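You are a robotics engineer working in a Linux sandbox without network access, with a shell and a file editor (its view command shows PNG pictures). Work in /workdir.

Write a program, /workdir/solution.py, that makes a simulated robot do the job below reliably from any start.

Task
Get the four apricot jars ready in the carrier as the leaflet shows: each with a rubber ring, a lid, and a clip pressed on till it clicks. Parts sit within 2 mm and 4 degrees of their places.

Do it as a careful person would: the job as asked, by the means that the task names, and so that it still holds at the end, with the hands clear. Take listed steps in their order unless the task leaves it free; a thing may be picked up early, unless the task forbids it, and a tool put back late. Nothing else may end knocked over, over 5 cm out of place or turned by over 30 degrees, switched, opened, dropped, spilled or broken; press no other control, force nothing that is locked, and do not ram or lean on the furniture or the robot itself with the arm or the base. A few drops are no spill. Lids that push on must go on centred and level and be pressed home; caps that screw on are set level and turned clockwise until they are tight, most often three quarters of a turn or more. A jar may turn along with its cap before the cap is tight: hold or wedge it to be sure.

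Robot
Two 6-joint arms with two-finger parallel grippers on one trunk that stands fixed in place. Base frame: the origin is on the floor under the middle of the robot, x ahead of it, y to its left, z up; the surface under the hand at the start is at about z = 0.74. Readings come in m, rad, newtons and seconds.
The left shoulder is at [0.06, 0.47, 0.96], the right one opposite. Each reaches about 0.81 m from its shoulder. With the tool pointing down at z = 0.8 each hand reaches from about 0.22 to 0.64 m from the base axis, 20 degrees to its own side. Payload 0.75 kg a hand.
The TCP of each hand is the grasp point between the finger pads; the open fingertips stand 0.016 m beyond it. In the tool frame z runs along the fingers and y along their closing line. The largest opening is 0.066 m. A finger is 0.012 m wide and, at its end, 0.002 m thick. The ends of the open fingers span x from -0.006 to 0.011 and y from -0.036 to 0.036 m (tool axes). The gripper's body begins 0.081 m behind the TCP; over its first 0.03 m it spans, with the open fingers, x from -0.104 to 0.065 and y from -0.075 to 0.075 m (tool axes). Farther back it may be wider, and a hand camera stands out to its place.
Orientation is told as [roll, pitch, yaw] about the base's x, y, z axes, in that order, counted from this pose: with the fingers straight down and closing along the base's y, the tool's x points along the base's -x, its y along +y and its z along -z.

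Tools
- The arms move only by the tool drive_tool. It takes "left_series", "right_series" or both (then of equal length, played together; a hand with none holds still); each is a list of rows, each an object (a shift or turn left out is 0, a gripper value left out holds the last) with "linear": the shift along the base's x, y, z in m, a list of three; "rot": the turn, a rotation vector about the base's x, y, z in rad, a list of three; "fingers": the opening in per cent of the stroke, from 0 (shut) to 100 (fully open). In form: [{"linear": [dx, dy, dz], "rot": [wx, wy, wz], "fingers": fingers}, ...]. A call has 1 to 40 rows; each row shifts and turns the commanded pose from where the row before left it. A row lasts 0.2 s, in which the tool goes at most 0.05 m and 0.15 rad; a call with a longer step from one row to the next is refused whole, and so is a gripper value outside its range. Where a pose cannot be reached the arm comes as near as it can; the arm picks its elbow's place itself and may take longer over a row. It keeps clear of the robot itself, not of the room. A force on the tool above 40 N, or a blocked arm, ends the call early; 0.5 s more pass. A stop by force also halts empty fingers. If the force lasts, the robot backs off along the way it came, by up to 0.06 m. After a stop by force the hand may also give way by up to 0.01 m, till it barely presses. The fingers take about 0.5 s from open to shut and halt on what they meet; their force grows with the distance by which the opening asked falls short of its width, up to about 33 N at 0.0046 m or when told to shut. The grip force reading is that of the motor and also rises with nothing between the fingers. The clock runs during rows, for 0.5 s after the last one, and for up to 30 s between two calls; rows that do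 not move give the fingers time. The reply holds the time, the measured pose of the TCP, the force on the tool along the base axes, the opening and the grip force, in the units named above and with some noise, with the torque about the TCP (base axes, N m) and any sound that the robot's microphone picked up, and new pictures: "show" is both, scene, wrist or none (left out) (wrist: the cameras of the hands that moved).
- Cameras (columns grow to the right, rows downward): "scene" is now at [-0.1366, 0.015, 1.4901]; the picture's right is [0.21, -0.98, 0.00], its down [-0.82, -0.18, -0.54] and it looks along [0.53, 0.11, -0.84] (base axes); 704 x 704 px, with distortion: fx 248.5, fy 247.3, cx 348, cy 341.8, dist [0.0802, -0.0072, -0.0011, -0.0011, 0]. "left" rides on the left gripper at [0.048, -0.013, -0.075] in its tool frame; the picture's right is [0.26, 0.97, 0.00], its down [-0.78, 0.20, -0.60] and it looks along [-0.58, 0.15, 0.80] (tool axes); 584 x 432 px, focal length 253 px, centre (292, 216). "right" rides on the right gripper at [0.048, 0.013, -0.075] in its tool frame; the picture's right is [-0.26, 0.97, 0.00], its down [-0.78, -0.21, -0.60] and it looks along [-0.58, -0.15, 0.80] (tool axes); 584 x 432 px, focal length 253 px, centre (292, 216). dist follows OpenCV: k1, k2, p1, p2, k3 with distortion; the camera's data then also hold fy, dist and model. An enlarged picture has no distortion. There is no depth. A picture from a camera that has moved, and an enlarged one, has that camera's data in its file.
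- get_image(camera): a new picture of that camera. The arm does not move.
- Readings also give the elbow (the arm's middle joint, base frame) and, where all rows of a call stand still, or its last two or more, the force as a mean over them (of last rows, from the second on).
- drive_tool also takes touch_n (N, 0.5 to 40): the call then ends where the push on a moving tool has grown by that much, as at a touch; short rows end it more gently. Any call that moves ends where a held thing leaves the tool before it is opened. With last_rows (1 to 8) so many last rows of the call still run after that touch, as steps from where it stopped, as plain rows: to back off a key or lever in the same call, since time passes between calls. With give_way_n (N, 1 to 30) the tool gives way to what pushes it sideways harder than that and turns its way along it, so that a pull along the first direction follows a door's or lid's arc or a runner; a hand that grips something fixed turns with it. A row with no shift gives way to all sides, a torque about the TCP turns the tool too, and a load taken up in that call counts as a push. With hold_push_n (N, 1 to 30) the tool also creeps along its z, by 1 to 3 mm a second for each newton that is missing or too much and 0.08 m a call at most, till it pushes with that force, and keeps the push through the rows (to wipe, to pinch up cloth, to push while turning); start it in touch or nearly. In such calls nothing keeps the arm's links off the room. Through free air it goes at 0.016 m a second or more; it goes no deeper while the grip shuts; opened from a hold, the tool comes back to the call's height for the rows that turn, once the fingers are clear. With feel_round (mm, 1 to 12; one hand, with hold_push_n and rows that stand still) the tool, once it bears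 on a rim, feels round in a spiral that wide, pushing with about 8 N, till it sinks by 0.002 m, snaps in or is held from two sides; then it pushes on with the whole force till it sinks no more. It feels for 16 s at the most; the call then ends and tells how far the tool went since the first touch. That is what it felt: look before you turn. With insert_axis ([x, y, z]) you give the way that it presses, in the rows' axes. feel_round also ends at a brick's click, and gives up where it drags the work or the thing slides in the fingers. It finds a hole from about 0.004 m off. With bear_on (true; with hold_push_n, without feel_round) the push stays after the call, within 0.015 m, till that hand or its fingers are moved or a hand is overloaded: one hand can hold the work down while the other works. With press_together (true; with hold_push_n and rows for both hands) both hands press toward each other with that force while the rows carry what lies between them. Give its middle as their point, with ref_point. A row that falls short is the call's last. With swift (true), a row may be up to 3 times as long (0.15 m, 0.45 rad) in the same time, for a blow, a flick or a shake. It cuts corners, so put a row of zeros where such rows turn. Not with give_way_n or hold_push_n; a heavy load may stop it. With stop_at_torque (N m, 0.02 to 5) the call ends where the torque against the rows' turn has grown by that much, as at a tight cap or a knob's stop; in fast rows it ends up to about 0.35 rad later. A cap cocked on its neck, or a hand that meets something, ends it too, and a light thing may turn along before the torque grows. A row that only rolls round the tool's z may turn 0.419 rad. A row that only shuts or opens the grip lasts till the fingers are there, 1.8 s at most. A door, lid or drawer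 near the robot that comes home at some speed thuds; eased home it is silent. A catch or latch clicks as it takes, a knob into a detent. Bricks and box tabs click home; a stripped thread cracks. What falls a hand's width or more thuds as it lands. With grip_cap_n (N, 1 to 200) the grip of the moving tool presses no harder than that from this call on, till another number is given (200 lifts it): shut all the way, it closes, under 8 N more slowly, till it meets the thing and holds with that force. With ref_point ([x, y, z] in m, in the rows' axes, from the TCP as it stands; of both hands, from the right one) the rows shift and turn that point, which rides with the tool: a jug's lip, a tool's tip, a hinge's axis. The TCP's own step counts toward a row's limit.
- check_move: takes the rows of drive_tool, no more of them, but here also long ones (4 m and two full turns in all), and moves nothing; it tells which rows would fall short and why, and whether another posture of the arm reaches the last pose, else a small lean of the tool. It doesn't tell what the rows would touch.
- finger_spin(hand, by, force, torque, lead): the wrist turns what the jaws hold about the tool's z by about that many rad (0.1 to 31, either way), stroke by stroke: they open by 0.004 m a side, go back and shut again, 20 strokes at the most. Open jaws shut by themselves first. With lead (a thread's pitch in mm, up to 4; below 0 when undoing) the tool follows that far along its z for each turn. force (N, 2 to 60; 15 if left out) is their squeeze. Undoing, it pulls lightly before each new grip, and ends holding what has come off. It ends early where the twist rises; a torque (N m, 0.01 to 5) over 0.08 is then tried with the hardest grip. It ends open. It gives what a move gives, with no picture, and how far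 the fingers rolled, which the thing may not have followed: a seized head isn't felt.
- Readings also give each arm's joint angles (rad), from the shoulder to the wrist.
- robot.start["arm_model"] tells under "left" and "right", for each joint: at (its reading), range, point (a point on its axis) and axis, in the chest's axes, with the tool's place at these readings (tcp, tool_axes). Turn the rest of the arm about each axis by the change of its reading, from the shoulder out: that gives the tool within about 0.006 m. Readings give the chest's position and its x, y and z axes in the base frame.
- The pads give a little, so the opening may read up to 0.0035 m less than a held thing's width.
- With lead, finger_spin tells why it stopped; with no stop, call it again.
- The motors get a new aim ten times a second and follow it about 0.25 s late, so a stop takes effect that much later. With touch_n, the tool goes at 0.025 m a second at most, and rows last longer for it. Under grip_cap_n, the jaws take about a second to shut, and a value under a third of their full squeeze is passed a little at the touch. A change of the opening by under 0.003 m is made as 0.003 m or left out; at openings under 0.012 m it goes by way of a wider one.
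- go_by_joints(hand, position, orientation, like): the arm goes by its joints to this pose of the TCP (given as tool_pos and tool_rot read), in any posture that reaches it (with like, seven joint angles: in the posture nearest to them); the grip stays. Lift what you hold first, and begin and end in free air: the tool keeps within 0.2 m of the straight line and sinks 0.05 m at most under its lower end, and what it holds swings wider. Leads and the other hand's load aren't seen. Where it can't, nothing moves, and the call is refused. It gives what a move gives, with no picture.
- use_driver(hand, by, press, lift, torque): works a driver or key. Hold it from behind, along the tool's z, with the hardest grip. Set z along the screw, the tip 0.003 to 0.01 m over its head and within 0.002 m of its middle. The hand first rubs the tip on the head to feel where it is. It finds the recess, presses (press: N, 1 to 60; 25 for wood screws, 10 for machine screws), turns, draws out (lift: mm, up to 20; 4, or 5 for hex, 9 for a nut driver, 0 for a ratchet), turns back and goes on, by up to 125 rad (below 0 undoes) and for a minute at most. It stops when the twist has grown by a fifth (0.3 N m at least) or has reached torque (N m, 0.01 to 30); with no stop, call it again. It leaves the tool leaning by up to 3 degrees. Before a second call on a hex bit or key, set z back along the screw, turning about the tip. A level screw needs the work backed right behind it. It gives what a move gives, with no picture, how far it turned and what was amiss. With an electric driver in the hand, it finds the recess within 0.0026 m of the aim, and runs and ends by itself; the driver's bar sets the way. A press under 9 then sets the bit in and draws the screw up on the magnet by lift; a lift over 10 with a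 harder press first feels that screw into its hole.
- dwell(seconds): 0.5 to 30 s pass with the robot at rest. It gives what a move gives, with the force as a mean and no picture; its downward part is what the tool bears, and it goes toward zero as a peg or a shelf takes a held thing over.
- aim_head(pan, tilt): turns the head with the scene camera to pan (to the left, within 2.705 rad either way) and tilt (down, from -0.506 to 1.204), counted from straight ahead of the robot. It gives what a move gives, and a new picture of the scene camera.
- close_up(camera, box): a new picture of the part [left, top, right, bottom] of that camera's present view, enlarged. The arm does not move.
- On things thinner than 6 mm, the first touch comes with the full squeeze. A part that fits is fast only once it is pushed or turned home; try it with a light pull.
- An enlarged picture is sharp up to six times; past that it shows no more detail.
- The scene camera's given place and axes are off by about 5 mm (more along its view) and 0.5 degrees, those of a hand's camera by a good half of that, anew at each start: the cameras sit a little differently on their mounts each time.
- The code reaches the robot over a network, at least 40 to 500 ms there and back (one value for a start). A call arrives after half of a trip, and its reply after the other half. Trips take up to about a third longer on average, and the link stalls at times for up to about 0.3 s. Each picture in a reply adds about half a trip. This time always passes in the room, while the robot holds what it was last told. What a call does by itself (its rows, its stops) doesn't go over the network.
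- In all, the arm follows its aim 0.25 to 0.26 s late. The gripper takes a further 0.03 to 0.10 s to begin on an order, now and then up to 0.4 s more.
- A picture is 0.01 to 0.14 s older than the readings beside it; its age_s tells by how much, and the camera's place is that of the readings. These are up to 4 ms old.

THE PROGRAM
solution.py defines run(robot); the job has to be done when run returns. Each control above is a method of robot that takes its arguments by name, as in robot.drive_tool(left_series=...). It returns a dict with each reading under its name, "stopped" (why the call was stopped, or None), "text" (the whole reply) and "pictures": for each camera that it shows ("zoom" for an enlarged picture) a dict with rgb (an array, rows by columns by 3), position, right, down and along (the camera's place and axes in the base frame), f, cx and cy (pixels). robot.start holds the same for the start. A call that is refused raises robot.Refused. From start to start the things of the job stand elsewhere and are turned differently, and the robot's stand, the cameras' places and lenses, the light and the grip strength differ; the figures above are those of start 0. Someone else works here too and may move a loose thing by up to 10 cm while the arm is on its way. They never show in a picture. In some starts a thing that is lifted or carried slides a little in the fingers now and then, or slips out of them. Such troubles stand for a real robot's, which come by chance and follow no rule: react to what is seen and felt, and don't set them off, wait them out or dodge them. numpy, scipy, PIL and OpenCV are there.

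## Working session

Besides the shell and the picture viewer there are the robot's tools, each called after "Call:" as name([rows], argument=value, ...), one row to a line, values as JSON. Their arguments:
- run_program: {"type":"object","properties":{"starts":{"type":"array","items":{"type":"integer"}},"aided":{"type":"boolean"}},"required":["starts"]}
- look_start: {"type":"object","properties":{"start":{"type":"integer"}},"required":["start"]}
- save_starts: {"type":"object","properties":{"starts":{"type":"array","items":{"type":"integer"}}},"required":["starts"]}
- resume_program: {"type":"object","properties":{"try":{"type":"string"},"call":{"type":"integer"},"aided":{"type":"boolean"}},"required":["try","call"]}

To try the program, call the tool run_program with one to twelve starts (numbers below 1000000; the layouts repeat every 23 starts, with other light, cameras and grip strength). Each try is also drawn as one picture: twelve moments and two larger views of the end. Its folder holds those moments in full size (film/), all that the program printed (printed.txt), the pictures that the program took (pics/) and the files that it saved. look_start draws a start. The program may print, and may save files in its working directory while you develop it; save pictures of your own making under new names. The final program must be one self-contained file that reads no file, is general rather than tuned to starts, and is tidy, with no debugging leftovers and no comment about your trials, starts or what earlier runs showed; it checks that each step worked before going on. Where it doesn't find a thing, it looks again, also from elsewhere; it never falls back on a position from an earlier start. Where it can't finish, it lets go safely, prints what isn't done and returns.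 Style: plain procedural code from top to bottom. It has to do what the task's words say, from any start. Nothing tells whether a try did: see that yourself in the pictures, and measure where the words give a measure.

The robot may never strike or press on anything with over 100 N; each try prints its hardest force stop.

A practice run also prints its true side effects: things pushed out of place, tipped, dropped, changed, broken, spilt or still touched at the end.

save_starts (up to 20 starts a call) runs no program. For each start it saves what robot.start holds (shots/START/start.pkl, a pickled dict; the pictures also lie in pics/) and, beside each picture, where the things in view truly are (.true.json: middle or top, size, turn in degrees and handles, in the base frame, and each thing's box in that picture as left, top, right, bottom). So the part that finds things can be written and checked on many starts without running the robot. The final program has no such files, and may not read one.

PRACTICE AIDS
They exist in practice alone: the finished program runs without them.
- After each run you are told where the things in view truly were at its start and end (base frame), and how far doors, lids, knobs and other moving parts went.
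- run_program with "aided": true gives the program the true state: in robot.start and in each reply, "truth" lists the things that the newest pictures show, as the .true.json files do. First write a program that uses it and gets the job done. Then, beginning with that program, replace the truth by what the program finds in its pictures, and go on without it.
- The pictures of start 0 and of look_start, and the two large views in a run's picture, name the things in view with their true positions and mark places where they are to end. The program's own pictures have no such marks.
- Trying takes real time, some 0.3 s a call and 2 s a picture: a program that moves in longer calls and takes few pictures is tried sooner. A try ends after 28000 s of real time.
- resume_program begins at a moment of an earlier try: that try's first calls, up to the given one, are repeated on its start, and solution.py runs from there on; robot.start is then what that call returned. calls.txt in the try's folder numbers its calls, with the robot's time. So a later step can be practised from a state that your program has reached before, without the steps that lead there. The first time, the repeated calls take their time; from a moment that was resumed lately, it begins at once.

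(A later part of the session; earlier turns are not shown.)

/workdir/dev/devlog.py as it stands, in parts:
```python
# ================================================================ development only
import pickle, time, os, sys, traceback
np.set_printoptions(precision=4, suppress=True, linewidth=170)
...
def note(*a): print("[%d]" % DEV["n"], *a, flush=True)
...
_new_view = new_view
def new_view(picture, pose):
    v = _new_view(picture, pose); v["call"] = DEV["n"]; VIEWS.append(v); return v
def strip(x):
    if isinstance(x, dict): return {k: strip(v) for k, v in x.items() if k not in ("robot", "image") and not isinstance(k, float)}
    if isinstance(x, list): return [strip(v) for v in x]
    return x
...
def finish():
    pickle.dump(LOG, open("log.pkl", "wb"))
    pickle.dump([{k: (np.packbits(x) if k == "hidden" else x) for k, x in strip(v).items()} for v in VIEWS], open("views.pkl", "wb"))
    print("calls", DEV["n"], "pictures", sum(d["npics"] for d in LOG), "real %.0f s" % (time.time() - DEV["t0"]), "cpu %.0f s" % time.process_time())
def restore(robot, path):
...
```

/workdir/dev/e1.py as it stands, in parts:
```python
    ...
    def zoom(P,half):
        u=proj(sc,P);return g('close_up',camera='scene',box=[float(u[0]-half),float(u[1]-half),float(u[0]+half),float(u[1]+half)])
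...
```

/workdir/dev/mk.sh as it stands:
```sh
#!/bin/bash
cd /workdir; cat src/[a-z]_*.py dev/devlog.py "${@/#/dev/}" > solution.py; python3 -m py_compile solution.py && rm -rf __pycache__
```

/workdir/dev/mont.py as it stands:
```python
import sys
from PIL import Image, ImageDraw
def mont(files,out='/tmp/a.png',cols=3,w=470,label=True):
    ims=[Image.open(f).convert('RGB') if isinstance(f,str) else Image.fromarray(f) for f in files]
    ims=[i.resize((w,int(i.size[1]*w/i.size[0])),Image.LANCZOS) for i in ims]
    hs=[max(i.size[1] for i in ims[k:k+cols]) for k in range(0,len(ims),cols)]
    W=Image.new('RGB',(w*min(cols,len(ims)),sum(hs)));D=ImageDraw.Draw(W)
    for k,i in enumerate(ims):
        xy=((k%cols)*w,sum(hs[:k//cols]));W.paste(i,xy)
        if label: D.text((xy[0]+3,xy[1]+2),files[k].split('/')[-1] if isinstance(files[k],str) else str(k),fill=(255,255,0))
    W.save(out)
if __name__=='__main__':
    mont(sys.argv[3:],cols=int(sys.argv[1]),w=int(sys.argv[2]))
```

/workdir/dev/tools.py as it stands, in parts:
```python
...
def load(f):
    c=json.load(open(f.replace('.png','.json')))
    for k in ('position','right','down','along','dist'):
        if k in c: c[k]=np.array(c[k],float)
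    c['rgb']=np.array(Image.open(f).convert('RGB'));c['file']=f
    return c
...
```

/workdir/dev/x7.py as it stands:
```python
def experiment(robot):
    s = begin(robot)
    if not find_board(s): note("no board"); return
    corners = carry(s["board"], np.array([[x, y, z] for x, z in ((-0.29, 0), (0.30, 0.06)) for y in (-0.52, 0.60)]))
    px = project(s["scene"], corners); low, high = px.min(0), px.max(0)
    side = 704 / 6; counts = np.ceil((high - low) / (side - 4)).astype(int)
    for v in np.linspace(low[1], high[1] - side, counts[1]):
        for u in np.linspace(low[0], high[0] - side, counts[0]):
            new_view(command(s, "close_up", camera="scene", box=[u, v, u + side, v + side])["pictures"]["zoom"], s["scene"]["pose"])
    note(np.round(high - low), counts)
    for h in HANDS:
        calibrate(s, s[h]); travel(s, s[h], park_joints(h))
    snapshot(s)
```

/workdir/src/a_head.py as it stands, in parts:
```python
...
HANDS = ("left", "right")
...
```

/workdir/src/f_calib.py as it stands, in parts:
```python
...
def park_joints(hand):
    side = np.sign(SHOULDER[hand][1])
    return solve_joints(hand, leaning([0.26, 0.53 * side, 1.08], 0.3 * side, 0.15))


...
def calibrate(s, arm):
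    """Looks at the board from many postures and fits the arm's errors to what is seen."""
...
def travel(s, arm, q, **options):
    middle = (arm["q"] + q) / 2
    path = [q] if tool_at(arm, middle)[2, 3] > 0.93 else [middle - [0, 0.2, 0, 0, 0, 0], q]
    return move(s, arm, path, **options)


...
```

Call:
run_program(starts=[0,1,2,3,4,5,6,7,8,9,10,11], aided=true)

```text
start 0: the program ran to its end; ended at 239 s after 75 calls; force stops 0; side effects: none; picture: runs/026_start0/film.png
truly, at the start (base frame, m): jar carrier middle [0.54, 0.025, 0.764], turned -90.0 degrees; apricot jar middle [0.615, 0.225, 0.798], turned -90.0 degrees; rubber ring middle [0.645, -0.14, 0.761], turned -90.0 degrees; tin lid middle [0.694, -0.31, 0.752], turned 29.0 degrees; apricot jar middle [0.622, 0.484, 0.768], turned -4.0 degrees; rubber ring middle [0.645, -0.215, 0.761], turned -90.0 degrees; tin lid middle [0.573, -0.305, 0.754], turned -90.0 degrees; apricot jar middle [0.525, 0.225, 0.798], turned -90.0 degrees; rubber ring middle [0.573, -0.14, 0.761], turned -90.0 degrees; tin lid middle [0.497, -0.305, 0.754], turned -90.0 degrees; apricot jar middle [0.521, 0.347, 0.798], turned -167.0 degrees; rubber ring middle [0.573, -0.215, 0.761], turned -90.0 degrees; tin lid middle [0.497, -0.225, 0.754], turned -90.0 degrees; spring clip middle [0.42, 0.176, 0.753], turned -91.0 degrees; spring clip middle [0.455, 0.26, 0.767], turned -90.0 degrees; spring clip middle [0.439, 0.385, 0.755], turned -113.0 degrees
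truly, at the end (base frame, m): jar carrier middle [0.54, 0.025, 0.764], turned -90.0 degrees; apricot jar middle [0.615, 0.225, 0.798], turned -90.0 degrees; rubber ring middle [0.645, -0.14, 0.761], turned -90.0 degrees; tin lid middle [0.694, -0.31, 0.752], turned 29.0 degrees; apricot jar middle [0.622, 0.484, 0.768], turned -4.0 degrees; rubber ring middle [0.645, -0.215, 0.761], turned -90.0 degrees; tin lid middle [0.573, -0.305, 0.754], turned -90.0 degrees; apricot jar middle [0.525, 0.225, 0.798], turned -90.0 degrees; rubber ring middle [0.573, -0.14, 0.761], turned -90.0 degrees; tin lid middle [0.497, -0.305, 0.754], turned -90.0 degrees; apricot jar middle [0.521, 0.347, 0.798], turned -167.0 degrees; rubber ring middle [0.573, -0.215, 0.761], turned -90.0 degrees; tin lid middle [0.497, -0.225, 0.754], turned -90.0 degrees; spring clip middle [0.42, 0.176, 0.753], turned -91.0 degrees; spring clip middle [0.455, 0.26, 0.767], turned -90.0 degrees; spring clip middle [0.439, 0.385, 0.755], turned -113.0 degrees
[17] [359. 135.] [4 2]
[45] calibrated left 14 [0.7 1.1 1.4]
[74] calibrated right 14 [0.5 0.6 0.6]
calls 75 pictures 41 real 1246 s cpu 114 s

start 1: the simulator could not run this start; take another

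start 2: the program ran to its end; ended at 238 s after 77 calls; force stops 0; side effects: none; picture: runs/026_start2/film.png
truly, at the start (base frame, m): jar carrier middle [0.54, 0.075, 0.764], turned -90.0 degrees; apricot jar middle [0.605, 0.538, 0.768], turned 1.0 degrees; rubber ring middle [0.645, -0.09, 0.761], turned -90.0 degrees; tin lid middle [0.678, -0.259, 0.754], turned -23.0 degrees; apricot jar middle [0.615, 0.365, 0.798], turned -90.0 degrees; rubber ring middle [0.645, -0.165, 0.761], turned -90.0 degrees; tin lid middle [0.57, -0.278, 0.754], turned -1.0 degrees; apricot jar middle [0.772, 0.344, 0.768], turned -96.0 degrees; rubber ring middle [0.573, -0.09, 0.761], turned -90.0 degrees; tin lid middle [0.485, -0.271, 0.754], turned -109.0 degrees; apricot jar middle [0.525, 0.365, 0.798], turned -90.0 degrees; rubber ring middle [0.573, -0.165, 0.761], turned -90.0 degrees; tin lid middle [0.428, -0.168, 0.754], turned -120.0 degrees; spring clip middle [0.599, 0.288, 0.755], turned 13.0 degrees; spring clip middle [0.455, 0.31, 0.767], turned -90.0 degrees; spring clip middle [0.397, 0.385, 0.752], turned -18.0 degrees
truly, at the end (base frame, m): jar carrier middle [0.54, 0.075, 0.764], turned -90.0 degrees; apricot jar middle [0.605, 0.538, 0.768], turned 1.0 degrees; rubber ring middle [0.645, -0.09, 0.761], turned -90.0 degrees; tin lid middle [0.678, -0.259, 0.754], turned -23.0 degrees; apricot jar middle [0.615, 0.365, 0.798], turned -90.0 degrees; rubber ring middle [0.645, -0.165, 0.761], turned -90.0 degrees; tin lid middle [0.57, -0.278, 0.754], turned -1.0 degrees; apricot jar middle [0.772, 0.344, 0.768], turned -96.0 degrees; rubber ring middle [0.573, -0.09, 0.761], turned -90.0 degrees; tin lid middle [0.485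, -0.271, 0.754], turned -109.0 degrees; apricot jar middle [0.525, 0.365, 0.798], turned -90.0 degrees; rubber ring middle [0.573, -0.165, 0.761], turned -90.0 degrees; tin lid middle [0.428, -0.168, 0.754], turned -120.0 degrees; spring clip middle [0.599, 0.288, 0.755], turned 13.0 degrees; spring clip middle [0.455, 0.31, 0.767], turned -90.0 degrees; spring clip middle [0.397, 0.385, 0.752], turned -18.0 degrees
[19] [488. 175.] [5 2]
[47] calibrated left 14 [0.8 0.9 1.2]
[76] calibrated right 14 [0.6 0.8 1. ]
calls 77 pictures 43 real 1247 s cpu 111 s

start 3: the program ran to its end; ended at 251 s after 77 calls; force stops 0; side effects: none; picture: runs/026_start3/film.png
truly, at the start (base frame, m): jar carrier middle [0.54, 0.025, 0.764], turned -90.0 degrees; apricot jar middle [0.614, 0.271, 0.798], turned 31.0 degrees; rubber ring middle [0.645, -0.14, 0.761], turned -90.0 degrees; tin lid middle [0.698, -0.31, 0.752], turned 109.0 degrees; apricot jar middle [0.644, 0.359, 0.798], turned 103.0 degrees; rubber ring middle [0.645, -0.215, 0.761], turned -90.0 degrees; tin lid middle [0.416, -0.2, 0.752], turned 23.0 degrees; apricot jar middle [0.525, 0.225, 0.798], turned -90.0 degrees; rubber ring middle [0.573, -0.14, 0.761], turned -90.0 degrees; tin lid middle [0.555, -0.313, 0.754], turned 61.0 degrees; apricot jar middle [0.513, 0.479, 0.768], turned 3.0 degrees; rubber ring middle [0.573, -0.215, 0.761], turned -90.0 degrees; tin lid middle [0.497, -0.225, 0.754], turned -90.0 degrees; spring clip middle [0.455, 0.185, 0.767], turned -90.0 degrees; spring clip middle [0.402, 0.31, 0.751], turned -23.0 degrees; spring clip middle [0.426, 0.375, 0.755], turned 25.0 degrees
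truly, at the end (base frame, m): jar carrier middle [0.54, 0.025, 0.764], turned -90.0 degrees; apricot jar middle [0.614, 0.271, 0.798], turned 31.0 degrees; rubber ring middle [0.645, -0.14, 0.761], turned -90.0 degrees; tin lid middle [0.698, -0.31, 0.752], turned 109.0 degrees; apricot jar middle [0.644, 0.359, 0.798], turned 103.0 degrees; rubber ring middle [0.645, -0.215, 0.761], turned -90.0 degrees; tin lid middle [0.416, -0.2, 0.752], turned 23.0 degrees; apricot jar middle [0.525, 0.225, 0.798], turned -90.0 degrees; rubber ring middle [0.573, -0.14, 0.761], turned -90.0 degrees; tin lid middle [0.555, -0.313, 0.754], turned 61.0 degrees; apricot jar middle [0.513, 0.479, 0.768], turned 3.0 degrees; rubber ring middle [0.573, -0.215, 0.761], turned -90.0 degrees; tin lid middle [0.497, -0.225, 0.754], turned -90.0 degrees; spring clip middle [0.455, 0.185, 0.767], turned -90.0 degrees; spring clip middle [0.402, 0.31, 0.751], turned -23.0 degrees; spring clip middle [0.426, 0.375, 0.755], turned 25.0 degrees
[19] [455. 168.] [5 2]
[47] calibrated left 14 [0.6 1.  1.2]
[76] calibrated right 14 [0.5 0.8 0.8]
calls 77 pictures 43 real 1257 s cpu 114 s

start 4: the program did not end by itself; ended at 89 s after 53 calls; force stops 0; side effects: none; picture: runs/026_start4/film.png
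truly, at the start (base frame, m): jar carrier middle [0.54, -0.025, 0.764], turned -90.0 degrees; apricot jar middle [0.615, 0.207, 0.798], turned -118.0 degrees; rubber ring middle [0.645, -0.19, 0.761], turned -90.0 degrees; tin lid middle [0.614, -0.338, 0.754], turned 175.0 degrees; apricot jar middle [0.763, 0.301, 0.768], turned 90.0 degrees; rubber ring middle [0.645, -0.265, 0.761], turned -90.0 degrees; tin lid middle [0.409, -0.302, 0.751], turned 73.0 degrees; apricot jar middle [0.525, 0.175, 0.798], turned -90.0 degrees; rubber ring middle [0.573, -0.19, 0.761], turned -90.0 degrees; tin lid middle [0.497, -0.355, 0.754], turned -90.0 degrees; apricot jar middle [0.52, 0.301, 0.798], turned 52.0 degrees; rubber ring middle [0.573, -0.265, 0.761], turned -90.0 degrees; tin lid middle [0.497, -0.275, 0.754], turned -90.0 degrees; spring clip middle [0.455, 0.135, 0.767], turned -90.0 degrees; spring clip middle [0.354, 0.221, 0.746], turned -89.0 degrees; spring clip middle [0.431, 0.323, 0.755], turned 28.0 degrees
truly, at the end (base frame, m): jar carrier middle [0.54, -0.025, 0.764], turned -90.0 degrees; apricot jar middle [0.615, 0.207, 0.798], turned -118.0 degrees; rubber ring middle [0.645, -0.19, 0.761], turned -90.0 degrees; tin lid middle [0.614, -0.338, 0.754], turned 175.0 degrees; apricot jar middle [0.763, 0.301, 0.768], turned 90.0 degrees; rubber ring middle [0.645, -0.265, 0.761], turned -90.0 degrees; tin lid middle [0.409, -0.302, 0.751], turned 73.0 degrees; apricot jar middle [0.525, 0.175, 0.798], turned -90.0 degrees; rubber ring middle [0.573, -0.19, 0.761], turned -90.0 degrees; tin lid middle [0.497, -0.355, 0.754], turned -90.0 degrees; apricot jar middle [0.52, 0.301, 0.798], turned 52.0 degrees; rubber ring middle [0.573,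 -0.265, 0.761], turned -90.0 degrees; tin lid middle [0.497, -0.275, 0.754], turned -90.0 degrees; spring clip middle [0.455, 0.135, 0.767], turned -90.0 degrees; spring clip middle [0.354, 0.221, 0.746], turned -89.0 degrees; spring clip middle [0.431, 0.323, 0.755], turned 28.0 degrees
[17] [399. 144.] [4 2]
[45] calibrated left 14 [0.9 1.1 1.6]

start 5: the simulator could not run this start; take another

start 6: the program ran to its end; ended at 242 s after 77 calls; force stops 0; side effects: none; picture: runs/026_start6/film.png
truly, at the start (base frame, m): jar carrier middle [0.54, 0.025, 0.764], turned -90.0 degrees; apricot jar middle [0.612, 0.236, 0.798], turned -2.0 degrees; rubber ring middle [0.645, -0.14, 0.761], turned -90.0 degrees; tin lid middle [0.691, -0.298, 0.753], turned -84.0 degrees; apricot jar middle [0.657, 0.36, 0.798], turned 112.0 degrees; rubber ring middle [0.645, -0.215, 0.761], turned -90.0 degrees; tin lid middle [0.573, -0.305, 0.754], turned -90.0 degrees; apricot jar middle [0.525, 0.225, 0.798], turned -90.0 degrees; rubber ring middle [0.573, -0.14, 0.761], turned -90.0 degrees; tin lid middle [0.497, -0.305, 0.754], turned -90.0 degrees; apricot jar middle [0.553, 0.348, 0.798], turned -104.0 degrees; rubber ring middle [0.573, -0.215, 0.761], turned -90.0 degrees; tin lid middle [0.44, -0.212, 0.754], turned -81.0 degrees; spring clip middle [0.455, 0.185, 0.767], turned -90.0 degrees; spring clip middle [0.455, 0.26, 0.767], turned -90.0 degrees; spring clip middle [0.487, 0.388, 0.755], turned -72.0 degrees
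truly, at the end (base frame, m): jar carrier middle [0.54, 0.025, 0.764], turned -90.0 degrees; apricot jar middle [0.612, 0.236, 0.798], turned -2.0 degrees; rubber ring middle [0.645, -0.14, 0.761], turned -90.0 degrees; tin lid middle [0.691, -0.298, 0.753], turned -84.0 degrees; apricot jar middle [0.657, 0.36, 0.798], turned 112.0 degrees; rubber ring middle [0.645, -0.215, 0.761], turned -90.0 degrees; tin lid middle [0.573, -0.305, 0.754], turned -90.0 degrees; apricot jar middle [0.525, 0.225, 0.798], turned -90.0 degrees; rubber ring middle [0.573, -0.14, 0.761], turned -90.0 degrees; tin lid middle [0.497, -0.305, 0.754], turned -90.0 degrees; apricot jar middle [0.553, 0.348, 0.798], turned -104.0 degrees; rubber ring middle [0.573, -0.215, 0.761], turned -90.0 degrees; tin lid middle [0.44, -0.212, 0.754], turned -81.0 degrees; spring clip middle [0.455, 0.185, 0.767], turned -90.0 degrees; spring clip middle [0.455, 0.26, 0.767], turned -90.0 degrees; spring clip middle [0.487, 0.388, 0.755], turned -72.0 degrees
[19] [503. 183.] [5 2]
[47] calibrated left 14 [1.  1.7 2.4]
[76] calibrated right 14 [0.5 0.7 0.7]
calls 77 pictures 43 real 1254 s cpu 118 s

start 7: the program ran to its end; ended at 242 s after 75 calls; force stops 0; side effects: none; picture: runs/026_start7/film.png
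truly, at the start (base frame, m): jar carrier middle [0.54, 0.025, 0.764], turned -90.0 degrees; apricot jar middle [0.615, 0.225, 0.798], turned -90.0 degrees; rubber ring middle [0.645, -0.14, 0.761], turned -90.0 degrees; tin lid middle [0.645, -0.305, 0.754], turned -90.0 degrees; apricot jar middle [0.613, 0.392, 0.798], turned -176.0 degrees; rubber ring middle [0.645, -0.215, 0.761], turned -90.0 degrees; tin lid middle [0.573, -0.305, 0.754], turned -90.0 degrees; apricot jar middle [0.525, 0.225, 0.798], turned -90.0 degrees; rubber ring middle [0.573, -0.14, 0.761], turned -90.0 degrees; tin lid middle [0.497, -0.305, 0.754], turned -90.0 degrees; apricot jar middle [0.523, 0.48, 0.768], turned 2.0 degrees; rubber ring middle [0.573, -0.215, 0.761], turned -90.0 degrees; tin lid middle [0.415, -0.194, 0.752], turned -166.0 degrees; spring clip middle [0.455, 0.185, 0.767], turned -90.0 degrees; spring clip middle [0.464, 0.292, 0.755], turned 173.0 degrees; spring clip middle [0.421, 0.39, 0.753], turned -66.0 degrees
truly, at the end (base frame, m): jar carrier middle [0.54, 0.025, 0.764], turned -90.0 degrees; apricot jar middle [0.615, 0.225, 0.798], turned -90.0 degrees; rubber ring middle [0.645, -0.14, 0.761], turned -90.0 degrees; tin lid middle [0.645, -0.305, 0.754], turned -90.0 degrees; apricot jar middle [0.613, 0.392, 0.798], turned -176.0 degrees; rubber ring middle [0.645, -0.215, 0.761], turned -90.0 degrees; tin lid middle [0.573, -0.305, 0.754], turned -90.0 degrees; apricot jar middle [0.525, 0.225, 0.798], turned -90.0 degrees; rubber ring middle [0.573, -0.14, 0.761], turned -90.0 degrees; tin lid middle [0.497, -0.305, 0.754], turned -90.0 degrees; apricot jar middle [0.523, 0.48, 0.768], turned 2.0 degrees; rubber ring middle [0.573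, -0.215, 0.761], turned -90.0 degrees; tin lid middle [0.415, -0.194, 0.752], turned -166.0 degrees; spring clip middle [0.455, 0.185, 0.767], turned -90.0 degrees; spring clip middle [0.464, 0.292, 0.755], turned 173.0 degrees; spring clip middle [0.421, 0.39, 0.753], turned -66.0 degrees
[17] [421. 152.] [4 2]
[45] calibrated left 14 [0.7 1.  1.3]
[74] calibrated right 14 [0.5 0.7 0.8]
calls 75 pictures 41 real 1250 s cpu 112 s

start 8: the program ran to its end; ended at 270 s after 77 calls; force stops 0; side effects: none; picture: runs/026_start8/film.png
truly, at the start (base frame, m): jar carrier middle [0.54, 0.025, 0.764], turned -90.0 degrees; apricot jar middle [0.53, 0.314, 0.798], turned -62.0 degrees; rubber ring middle [0.645, -0.14, 0.761], turned -90.0 degrees; tin lid middle [0.645, -0.305, 0.754], turned -90.0 degrees; apricot jar middle [0.64, 0.225, 0.798], turned 49.0 degrees; rubber ring middle [0.645, -0.215, 0.761], turned -90.0 degrees; tin lid middle [0.573, -0.305, 0.754], turned -90.0 degrees; apricot jar middle [0.525, 0.225, 0.798], turned -90.0 degrees; rubber ring middle [0.573, -0.14, 0.761], turned -90.0 degrees; tin lid middle [0.497, -0.305, 0.754], turned -90.0 degrees; apricot jar middle [0.656, 0.477, 0.769], turned -5.0 degrees; rubber ring middle [0.573, -0.215, 0.761], turned -90.0 degrees; tin lid middle [0.473, -0.22, 0.754], turned -79.0 degrees; spring clip middle [0.552, 0.418, 0.752], turned 11.0 degrees; spring clip middle [0.395, 0.317, 0.755], turned -119.0 degrees; spring clip middle [0.407, 0.235, 0.753], turned 42.0 degrees
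truly, at the end (base frame, m): jar carrier middle [0.54, 0.025, 0.764], turned -90.0 degrees; apricot jar middle [0.53, 0.314, 0.798], turned -62.0 degrees; rubber ring middle [0.645, -0.14, 0.761], turned -90.0 degrees; tin lid middle [0.645, -0.305, 0.754], turned -90.0 degrees; apricot jar middle [0.64, 0.225, 0.798], turned 49.0 degrees; rubber ring middle [0.645, -0.215, 0.761], turned -90.0 degrees; tin lid middle [0.573, -0.305, 0.754], turned -90.0 degrees; apricot jar middle [0.525, 0.225, 0.798], turned -90.0 degrees; rubber ring middle [0.573, -0.14, 0.761], turned -90.0 degrees; tin lid middle [0.497, -0.305, 0.754], turned -90.0 degrees; apricot jar middle [0.656, 0.477, 0.769], turned -5.0 degrees; rubber ring middle [0.573, -0.215, 0.761], turned -90.0 degrees; tin lid middle [0.473, -0.22, 0.754], turned -79.0 degrees; spring clip middle [0.552, 0.418, 0.752], turned 11.0 degrees; spring clip middle [0.395, 0.317, 0.755], turned -119.0 degrees; spring clip middle [0.407, 0.235, 0.753], turned 42.0 degrees
[19] [504. 181.] [5 2]
[47] calibrated left 14 [0.6 1.1 1.8]
[76] calibrated right 14 [0.6 0.9 0.9]
calls 77 pictures 43 real 1269 s cpu 115 s

start 9: the program did not end by itself; ended at 140 s after 56 calls; force stops 0; side effects: none; picture: runs/026_start9/film.png
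truly, at the start (base frame, m): jar carrier middle [0.54, 0.125, 0.764], turned -90.0 degrees; apricot jar middle [0.615, 0.325, 0.798], turned -90.0 degrees; rubber ring middle [0.645, -0.04, 0.761], turned -90.0 degrees; tin lid middle [0.645, -0.205, 0.754], turned -90.0 degrees; apricot jar middle [0.681, 0.474, 0.798], turned 107.0 degrees; rubber ring middle [0.645, -0.115, 0.761], turned -90.0 degrees; tin lid middle [0.573, -0.205, 0.754], turned -90.0 degrees; apricot jar middle [0.525, 0.325, 0.798], turned -90.0 degrees; rubber ring middle [0.573, -0.04, 0.761], turned -90.0 degrees; tin lid middle [0.497, -0.205, 0.754], turned -90.0 degrees; apricot jar middle [0.532, 0.501, 0.798], turned 97.0 degrees; rubber ring middle [0.573, -0.115, 0.761], turned -90.0 degrees; tin lid middle [0.411, -0.141, 0.751], turned -116.0 degrees; spring clip middle [0.408, 0.321, 0.752], turned -29.0 degrees; spring clip middle [0.401, 0.498, 0.746], turned -92.0 degrees; spring clip middle [0.466, 0.399, 0.755], turned -173.0 degrees
truly, at the end (base frame, m): jar carrier middle [0.54, 0.125, 0.764], turned -90.0 degrees; apricot jar middle [0.615, 0.325, 0.798], turned -90.0 degrees; rubber ring middle [0.645, -0.04, 0.761], turned -90.0 degrees; tin lid middle [0.645, -0.205, 0.754], turned -90.0 degrees; apricot jar middle [0.681, 0.474, 0.798], turned 107.0 degrees; rubber ring middle [0.645, -0.115, 0.761], turned -90.0 degrees; tin lid middle [0.573, -0.205, 0.754], turned -90.0 degrees; apricot jar middle [0.525, 0.325, 0.798], turned -90.0 degrees; rubber ring middle [0.573, -0.04, 0.761], turned -90.0 degrees; tin lid middle [0.497, -0.205, 0.754], turned -90.0 degrees; apricot jar middle [0.532, 0.501, 0.798], turned 97.0 degrees; rubber ring middle [0.573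, -0.115, 0.761], turned -90.0 degrees; tin lid middle [0.411, -0.141, 0.751], turned -116.0 degrees; spring clip middle [0.408, 0.321, 0.752], turned -29.0 degrees; spring clip middle [0.401, 0.498, 0.746], turned -92.0 degrees; spring clip middle [0.466, 0.399, 0.755], turned -173.0 degrees
[17] [398. 150.] [4 2]
[45] calibrated left 14 [0.5 0.7 0.8]

start 10: the program did not end by itself; ended at 78 s after 50 calls; force stops 0; side effects: none; picture: runs/026_start10/film.png
truly, at the start (base frame, m): jar carrier middle [0.54, 0.025, 0.764], turned -90.0 degrees; apricot jar middle [0.763, 0.336, 0.768], turned -90.0 degrees; rubber ring middle [0.645, -0.14, 0.761], turned -90.0 degrees; tin lid middle [0.687, -0.291, 0.754], turned 3.0 degrees; apricot jar middle [0.603, 0.313, 0.798], turned -164.0 degrees; rubber ring middle [0.645, -0.215, 0.761], turned -90.0 degrees; tin lid middle [0.608, -0.309, 0.754], turned 70.0 degrees; apricot jar middle [0.525, 0.225, 0.798], turned -90.0 degrees; rubber ring middle [0.573, -0.14, 0.761], turned -90.0 degrees; tin lid middle [0.497, -0.305, 0.754], turned -90.0 degrees; apricot jar middle [0.525, 0.315, 0.798], turned -90.0 degrees; rubber ring middle [0.573, -0.215, 0.761], turned -90.0 degrees; tin lid middle [0.415, -0.212, 0.752], turned -11.0 degrees; spring clip middle [0.455, 0.185, 0.767], turned -90.0 degrees; spring clip middle [0.398, 0.359, 0.746], turned -89.0 degrees; spring clip middle [0.485, 0.397, 0.755], turned 167.0 degrees
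truly, at the end (base frame, m): jar carrier middle [0.54, 0.025, 0.764], turned -90.0 degrees; apricot jar middle [0.763, 0.336, 0.768], turned -90.0 degrees; rubber ring middle [0.645, -0.14, 0.761], turned -90.0 degrees; tin lid middle [0.687, -0.291, 0.754], turned 3.0 degrees; apricot jar middle [0.603, 0.313, 0.798], turned -164.0 degrees; rubber ring middle [0.645, -0.215, 0.761], turned -90.0 degrees; tin lid middle [0.608, -0.309, 0.754], turned 70.0 degrees; apricot jar middle [0.525, 0.225, 0.798], turned -90.0 degrees; rubber ring middle [0.573, -0.14, 0.761], turned -90.0 degrees; tin lid middle [0.497, -0.305, 0.754], turned -90.0 degrees; apricot jar middle [0.525, 0.315, 0.798], turned -90.0 degrees; rubber ring middle [0.573, -0.215, 0.761], turned -90.0 degrees; tin lid middle [0.415, -0.212, 0.752], turned -11.0 degrees; spring clip middle [0.455, 0.185, 0.767], turned -90.0 degrees; spring clip middle [0.398, 0.359, 0.746], turned -89.0 degrees; spring clip middle [0.485, 0.397, 0.755], turned 167.0 degrees
[19] [455. 164.] [5 2]
[47] calibrated left 14 [1.2 2.  2.2]

start 11: the program did not end by itself; ended at 156 s after 61 calls; force stops 0; side effects: none; picture: runs/026_start11/film.png
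truly, at the start (base frame, m): jar carrier middle [0.54, 0.025, 0.764], turned -90.0 degrees; apricot jar middle [0.771, 0.311, 0.768], turned -88.0 degrees; rubber ring middle [0.645, -0.14, 0.761], turned -90.0 degrees; tin lid middle [0.645, -0.305, 0.754], turned -90.0 degrees; apricot jar middle [0.654, 0.401, 0.798], turned -85.0 degrees; rubber ring middle [0.645, -0.215, 0.761], turned -90.0 degrees; tin lid middle [0.573, -0.305, 0.754], turned -90.0 degrees; apricot jar middle [0.57, 0.491, 0.768], turned -3.0 degrees; rubber ring middle [0.573, -0.14, 0.761], turned -90.0 degrees; tin lid middle [0.497, -0.305, 0.754], turned -90.0 degrees; apricot jar middle [0.525, 0.315, 0.798], turned -90.0 degrees; rubber ring middle [0.573, -0.215, 0.761], turned -90.0 degrees; tin lid middle [0.416, -0.21, 0.752], turned -115.0 degrees; spring clip middle [0.523, 0.237, 0.755], turned 111.0 degrees; spring clip middle [0.417, 0.393, 0.753], turned -14.0 degrees; spring clip middle [0.455, 0.335, 0.767], turned -90.0 degrees
truly, at the end (base frame, m): jar carrier middle [0.54, 0.025, 0.764], turned -90.0 degrees; apricot jar middle [0.771, 0.311, 0.768], turned -88.0 degrees; rubber ring middle [0.645, -0.14, 0.761], turned -90.0 degrees; tin lid middle [0.645, -0.305, 0.754], turned -90.0 degrees; apricot jar middle [0.654, 0.401, 0.798], turned -85.0 degrees; rubber ring middle [0.645, -0.215, 0.761], turned -90.0 degrees; tin lid middle [0.573, -0.305, 0.754], turned -90.0 degrees; apricot jar middle [0.57, 0.491, 0.768], turned -3.0 degrees; rubber ring middle [0.573, -0.14, 0.761], turned -90.0 degrees; tin lid middle [0.497, -0.305, 0.754], turned -90.0 degrees; apricot jar middle [0.525, 0.315, 0.798], turned -90.0 degrees; rubber ring middle [0.573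, -0.215, 0.761], turned -90.0 degrees; tin lid middle [0.416, -0.21, 0.752], turned -115.0 degrees; spring clip middle [0.523, 0.237, 0.755], turned 111.0 degrees; spring clip middle [0.417, 0.393, 0.753], turned -14.0 degrees; spring clip middle [0.455, 0.335, 0.767], turned -90.0 degrees
[19] [494. 179.] [5 2]
[47] calibrated left 14 [0.7 1.3 1.4]
```

```bash
cd /workdir; ls runs | tail -14; for k in 4 9 10 11; do echo == $k; ls runs/026_start$k | tr '\n' ' '; tail -3 runs/026_start$k/printed.txt; tail -2 runs/026_start$k/calls.txt; done; free -m; nproc; cat /sys/fs/cgroup/memory.max /sys/fs/cgroup/memory.peak /sys/fs/cgroup/memory.events 2>/dev/null; dmesg 2>/dev/null | tail -5; ps aux --sort=-rss | head -5 | cut -c1-200; df -h /workdir | tail -1
```

```text
024_start0
025_start0
026_start0
026_start1
026_start10
026_start11
026_start2
026_start3
026_start4
026_start5
026_start6
026_start7
026_start8
026_start9
== 4
calls.txt film film.png pics printed.txt solution.py [17] [399. 144.] [4 2]
[45] calibrated left 14 [0.9 1.1 1.6]
52 85.5 s get_image
53 89.3 s drive_tool
== 9
calls.txt film film.png pics printed.txt solution.py [17] [398. 150.] [4 2]
[45] calibrated left 14 [0.5 0.7 0.8]
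55 139.4 s drive_tool
56 140.2 s get_image
== 10
calls.txt film film.png pics printed.txt solution.py [19] [455. 164.] [5 2]
[47] calibrated left 14 [1.2 2.  2.2]
49 78.1 s drive_tool
50 78.2 s get_image
== 11
calls.txt film film.png pics printed.txt solution.py [19] [494. 179.] [5 2]
[47] calibrated left 14 [0.7 1.3 1.4]
60 151.8 s get_image
61 155.8 s drive_tool
               total        used        free      shared  buff/cache   available
Mem:            3984         278        3797          13          65        3706
Swap:              0           0           0
2
USER       PID %CPU %MEM    VSZ   RSS TTY      STAT START   TIME COMMAND
root         1  0.4  0.3  65444 13496 ?        S<Ll 21:07   0:34 /process_api --firecracker-init --addr 0.0.0.0:2024 --max-ws-buffer-size 32768 --block-local-connections --log-vsock-port 5002 --contro
agent    12189  0.0  0.1   7112  4236 ?        R    23:06   0:00 ps aux --sort=-rss
agent    12191  0.0  0.0   7696  3368 ?        S    23:06   0:00 cut -c1-200
/dev/vda        252G  2.0G   80G   3% /
```

```bash
cd /workdir; python3 - <<'E'
import pickle,json,glob,numpy as np
L=pickle.load(open('runs/026_start2/log.pkl','rb'))
Z=[d for d in L if d['call']=='close_up']
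F=sorted(glob.glob('runs/026_start2/pics/*zoom.json'))
c=json.load(open('runs/026_start2/pics/000_scene.json')); print({k:c[k] for k in c if k not in('right','down','along')})
for d,f in list(zip(Z,F))[4:10]:
    j=json.load(open(f)); b=np.array(d['kw']['box']); k=704/(b[2]-b[0])
    print(np.round(b,1), round(j['f']/c['f'],3), round(k,3), np.round([j['cx'],j['cy']],1), np.round([(c['cx']-b[0])*k,(c['cy']-b[1])*k],1), j['along'])
for k in range(26):
    c=json.load(open(f'shots/{k}/pics/000_scene.json')); print(k, round(c['f']), np.round(c['position'],2), end=' | ')
E
```

```text
{'position': [-0.1285, 0.0013, 1.4926], 'f': 341.9, 'cx': 348.0, 'cy': 341.8, 'fy': 340.2, 'dist': [0.0802, -0.0072, -0.0011, -0.0011, 0], 'model': 'radial', 'age_s': 0.043}
[ 53.6 269.1 171.  386.4] 6.116 6.0 [1734.5  435.2] [1766.2  436.5] [0.6704, -0.0006, -0.742]
[146.2 269.1 263.6 386.4] 6.023 6.0 [1195.   435.5] [1210.7  436.5] [0.6704, -0.0006, -0.742]
[238.8 269.1 356.1 386.4] 5.991 6.0 [651.7 435.5] [655.2 436.5] [0.6704, -0.0006, -0.742]
[331.4 269.1 448.7 386.4] 5.991 6.0 [101.7 435.5] [ 99.7 436.5] [0.6704, -0.0006, -0.742]
[424.  269.1 541.3 386.4] 6.011 6.0 [-443.1  435.6] [-455.8  436.5] [0.6704, -0.0006, -0.742]
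[ 53.6 327.  171.  444.4] 6.121 6.0 [1734.5   88.5] [1766.2   88.6] [0.6704, -0.0006, -0.742]
0 248 [-0.14  0.02  1.49] | 1 338 [-0.12 -0.01  1.51] | 2 342 [-0.13  0.    1.49] | 3 314 [-0.12  0.01  1.51] | 4 279 [-0.14  0.01  1.49] | 5 279 [-0.13  0.01  1.5 ] | 6 354 [-0.12  0.    1.5 ] | 7 295 [-0.13  0.    1.5 ] | 8 353 [-0.13  0.    1.5 ] | 9 275 [-0.13  0.02  1.5 ] | 10 314 [-0.12  0.01  1.51] | 11 347 [-0.12  0.    1.5 ] | 12 317 [-0.13  0.    1.5 ] | 13 348 [-0.12  0.    1.51] | 14 341 [-0.13 -0.    1.5 ] | 15 294 [-0.12  0.01  1.51] | 16 248 [-0.13  0.01  1.49] | 17 338 [-0.13  0.01  1.49] | 18 266 [-0.14  0.01  1.49] | 19 283 [-0.12  0.01  1.51] | 20 264 [-0.14  0.    1.49] | 21 319 [-0.13 -0.    1.5 ] | 22 309 [-0.13  0.    1.5 ] | 23 245 [-0.14  0.01  1.49] | 24 340 [-0.13 -0.    1.5 ] | 25 268 [-0.13  0.01  1.5 ] | 
```

```bash
cd /workdir; ls runs/019_start0/pics/*.png | tr '\n' ' '; python3 dev/mont.py 3 584 $(ls runs/019_start0/pics/*.png | head -6) runs/023_start0/pics/{159,174,179,184,193,207}_zoom.png
```

```text
runs/019_start0/pics/090_left.png runs/019_start0/pics/091_zoom.png runs/019_start0/pics/102_left.png runs/019_start0/pics/104_left.png runs/019_start0/pics/107_left.png runs/019_start0/pics/109_left.png runs/019_start0/pics/115_left.png runs/019_start0/pics/118_left.png runs/019_start0/pics/119_zoom.png runs/019_start0/pics/129_left.png runs/019_start0/pics/131_left.png runs/019_start0/pics/133_left.png runs/019_start0/pics/134_zoom.png 
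```

View /tmp/a.png

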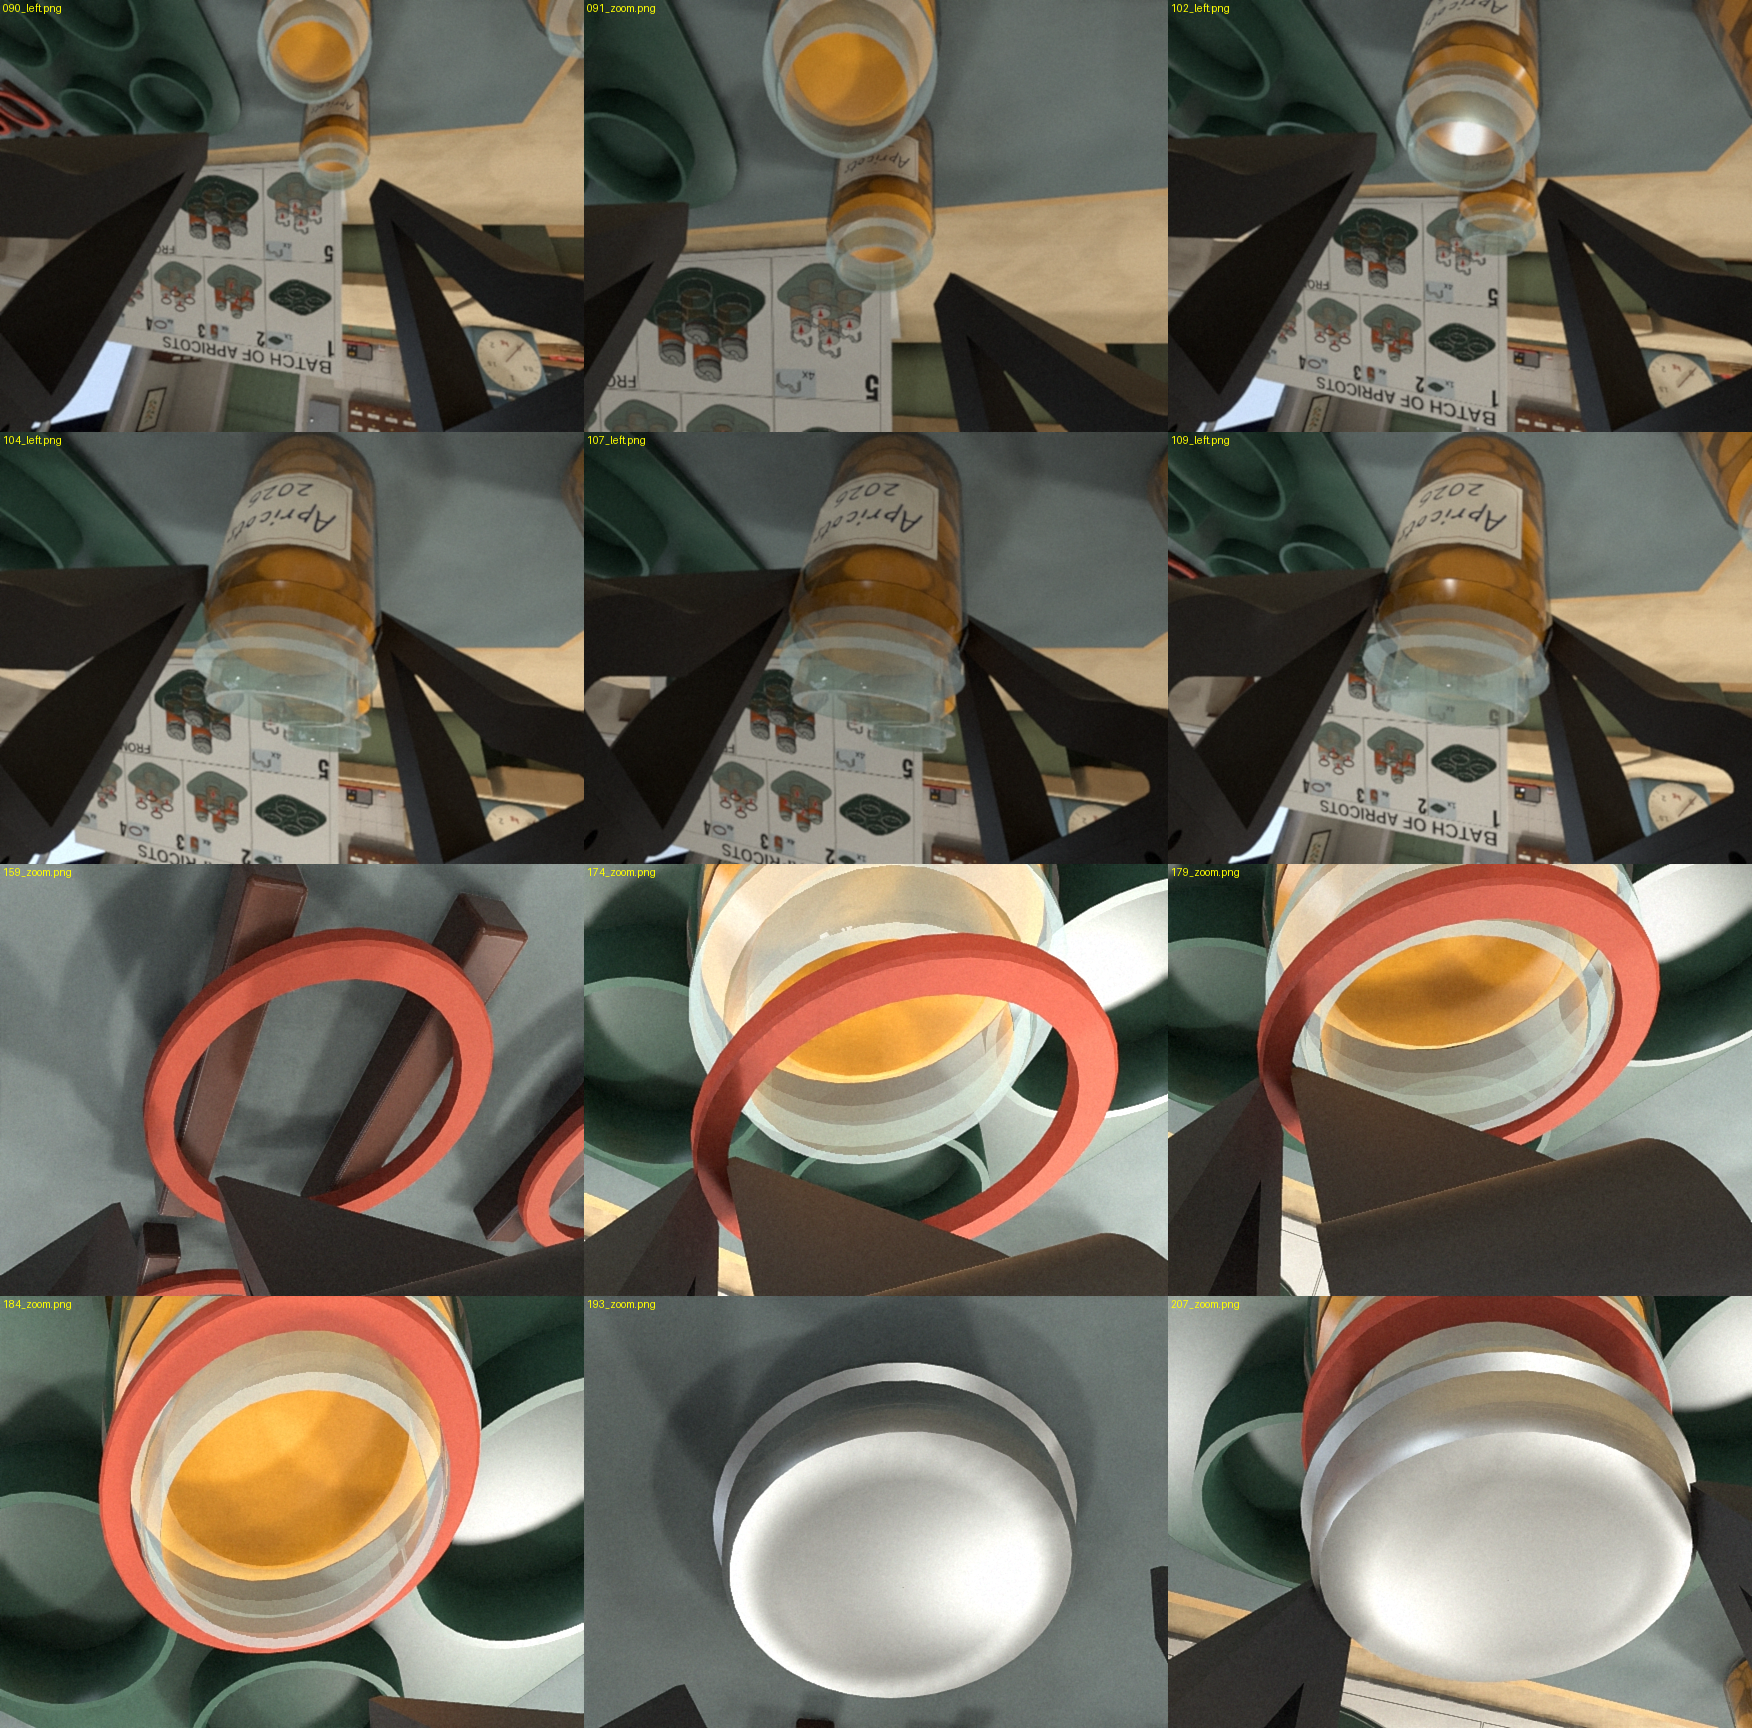

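```bash
cd /workdir; python3 - <<'E'
p='dev/devlog.py'; t=open(p).read()
t=t.replace('''    v = _new_view(picture, pose); v["call"] = DEV["n"]; VIEWS.append(v); return v''',
'''    v = _new_view(picture, pose); v["call"] = DEV["n"]; VIEWS.append({k: v[k] for k in ("pose", "f", "centre", "call")}); return v''')
t=t.replace('''pickle.dump([{k: (np.packbits(x) if k == "hidden" else x) for k, x in strip(v).items()} for v in VIEWS], open("views.pkl", "wb"))''','''pickle.dump(VIEWS, open("views.pkl", "wb"))''')
t=t.replace('''"cpu %.0f s" % time.process_time())''','''"cpu %.0f s" % time.process_time(), "rss %.0f MB" % (resource.getrusage(resource.RUSAGE_SELF).ru_maxrss / 1024))''')
t=t.replace("import pickle, time, os, sys, traceback","import pickle, time, os, sys, traceback, resource")
t=t.replace('''if k not in ("robot", "image") and''','''if k not in ("robot", "image", "maps") and''')
open(p,'w').write(t)
t=open('dev/x7.py').read()
t=t.replace('''    note(np.round(high - low), counts)
    for h in HANDS:
        calibrate(s, s[h]); travel(s, s[h], park_joints(h))
''','')
open('dev/x7.py','w').write(t)
E
bash dev/mk.sh x7.py
```

```text
(no output)
```

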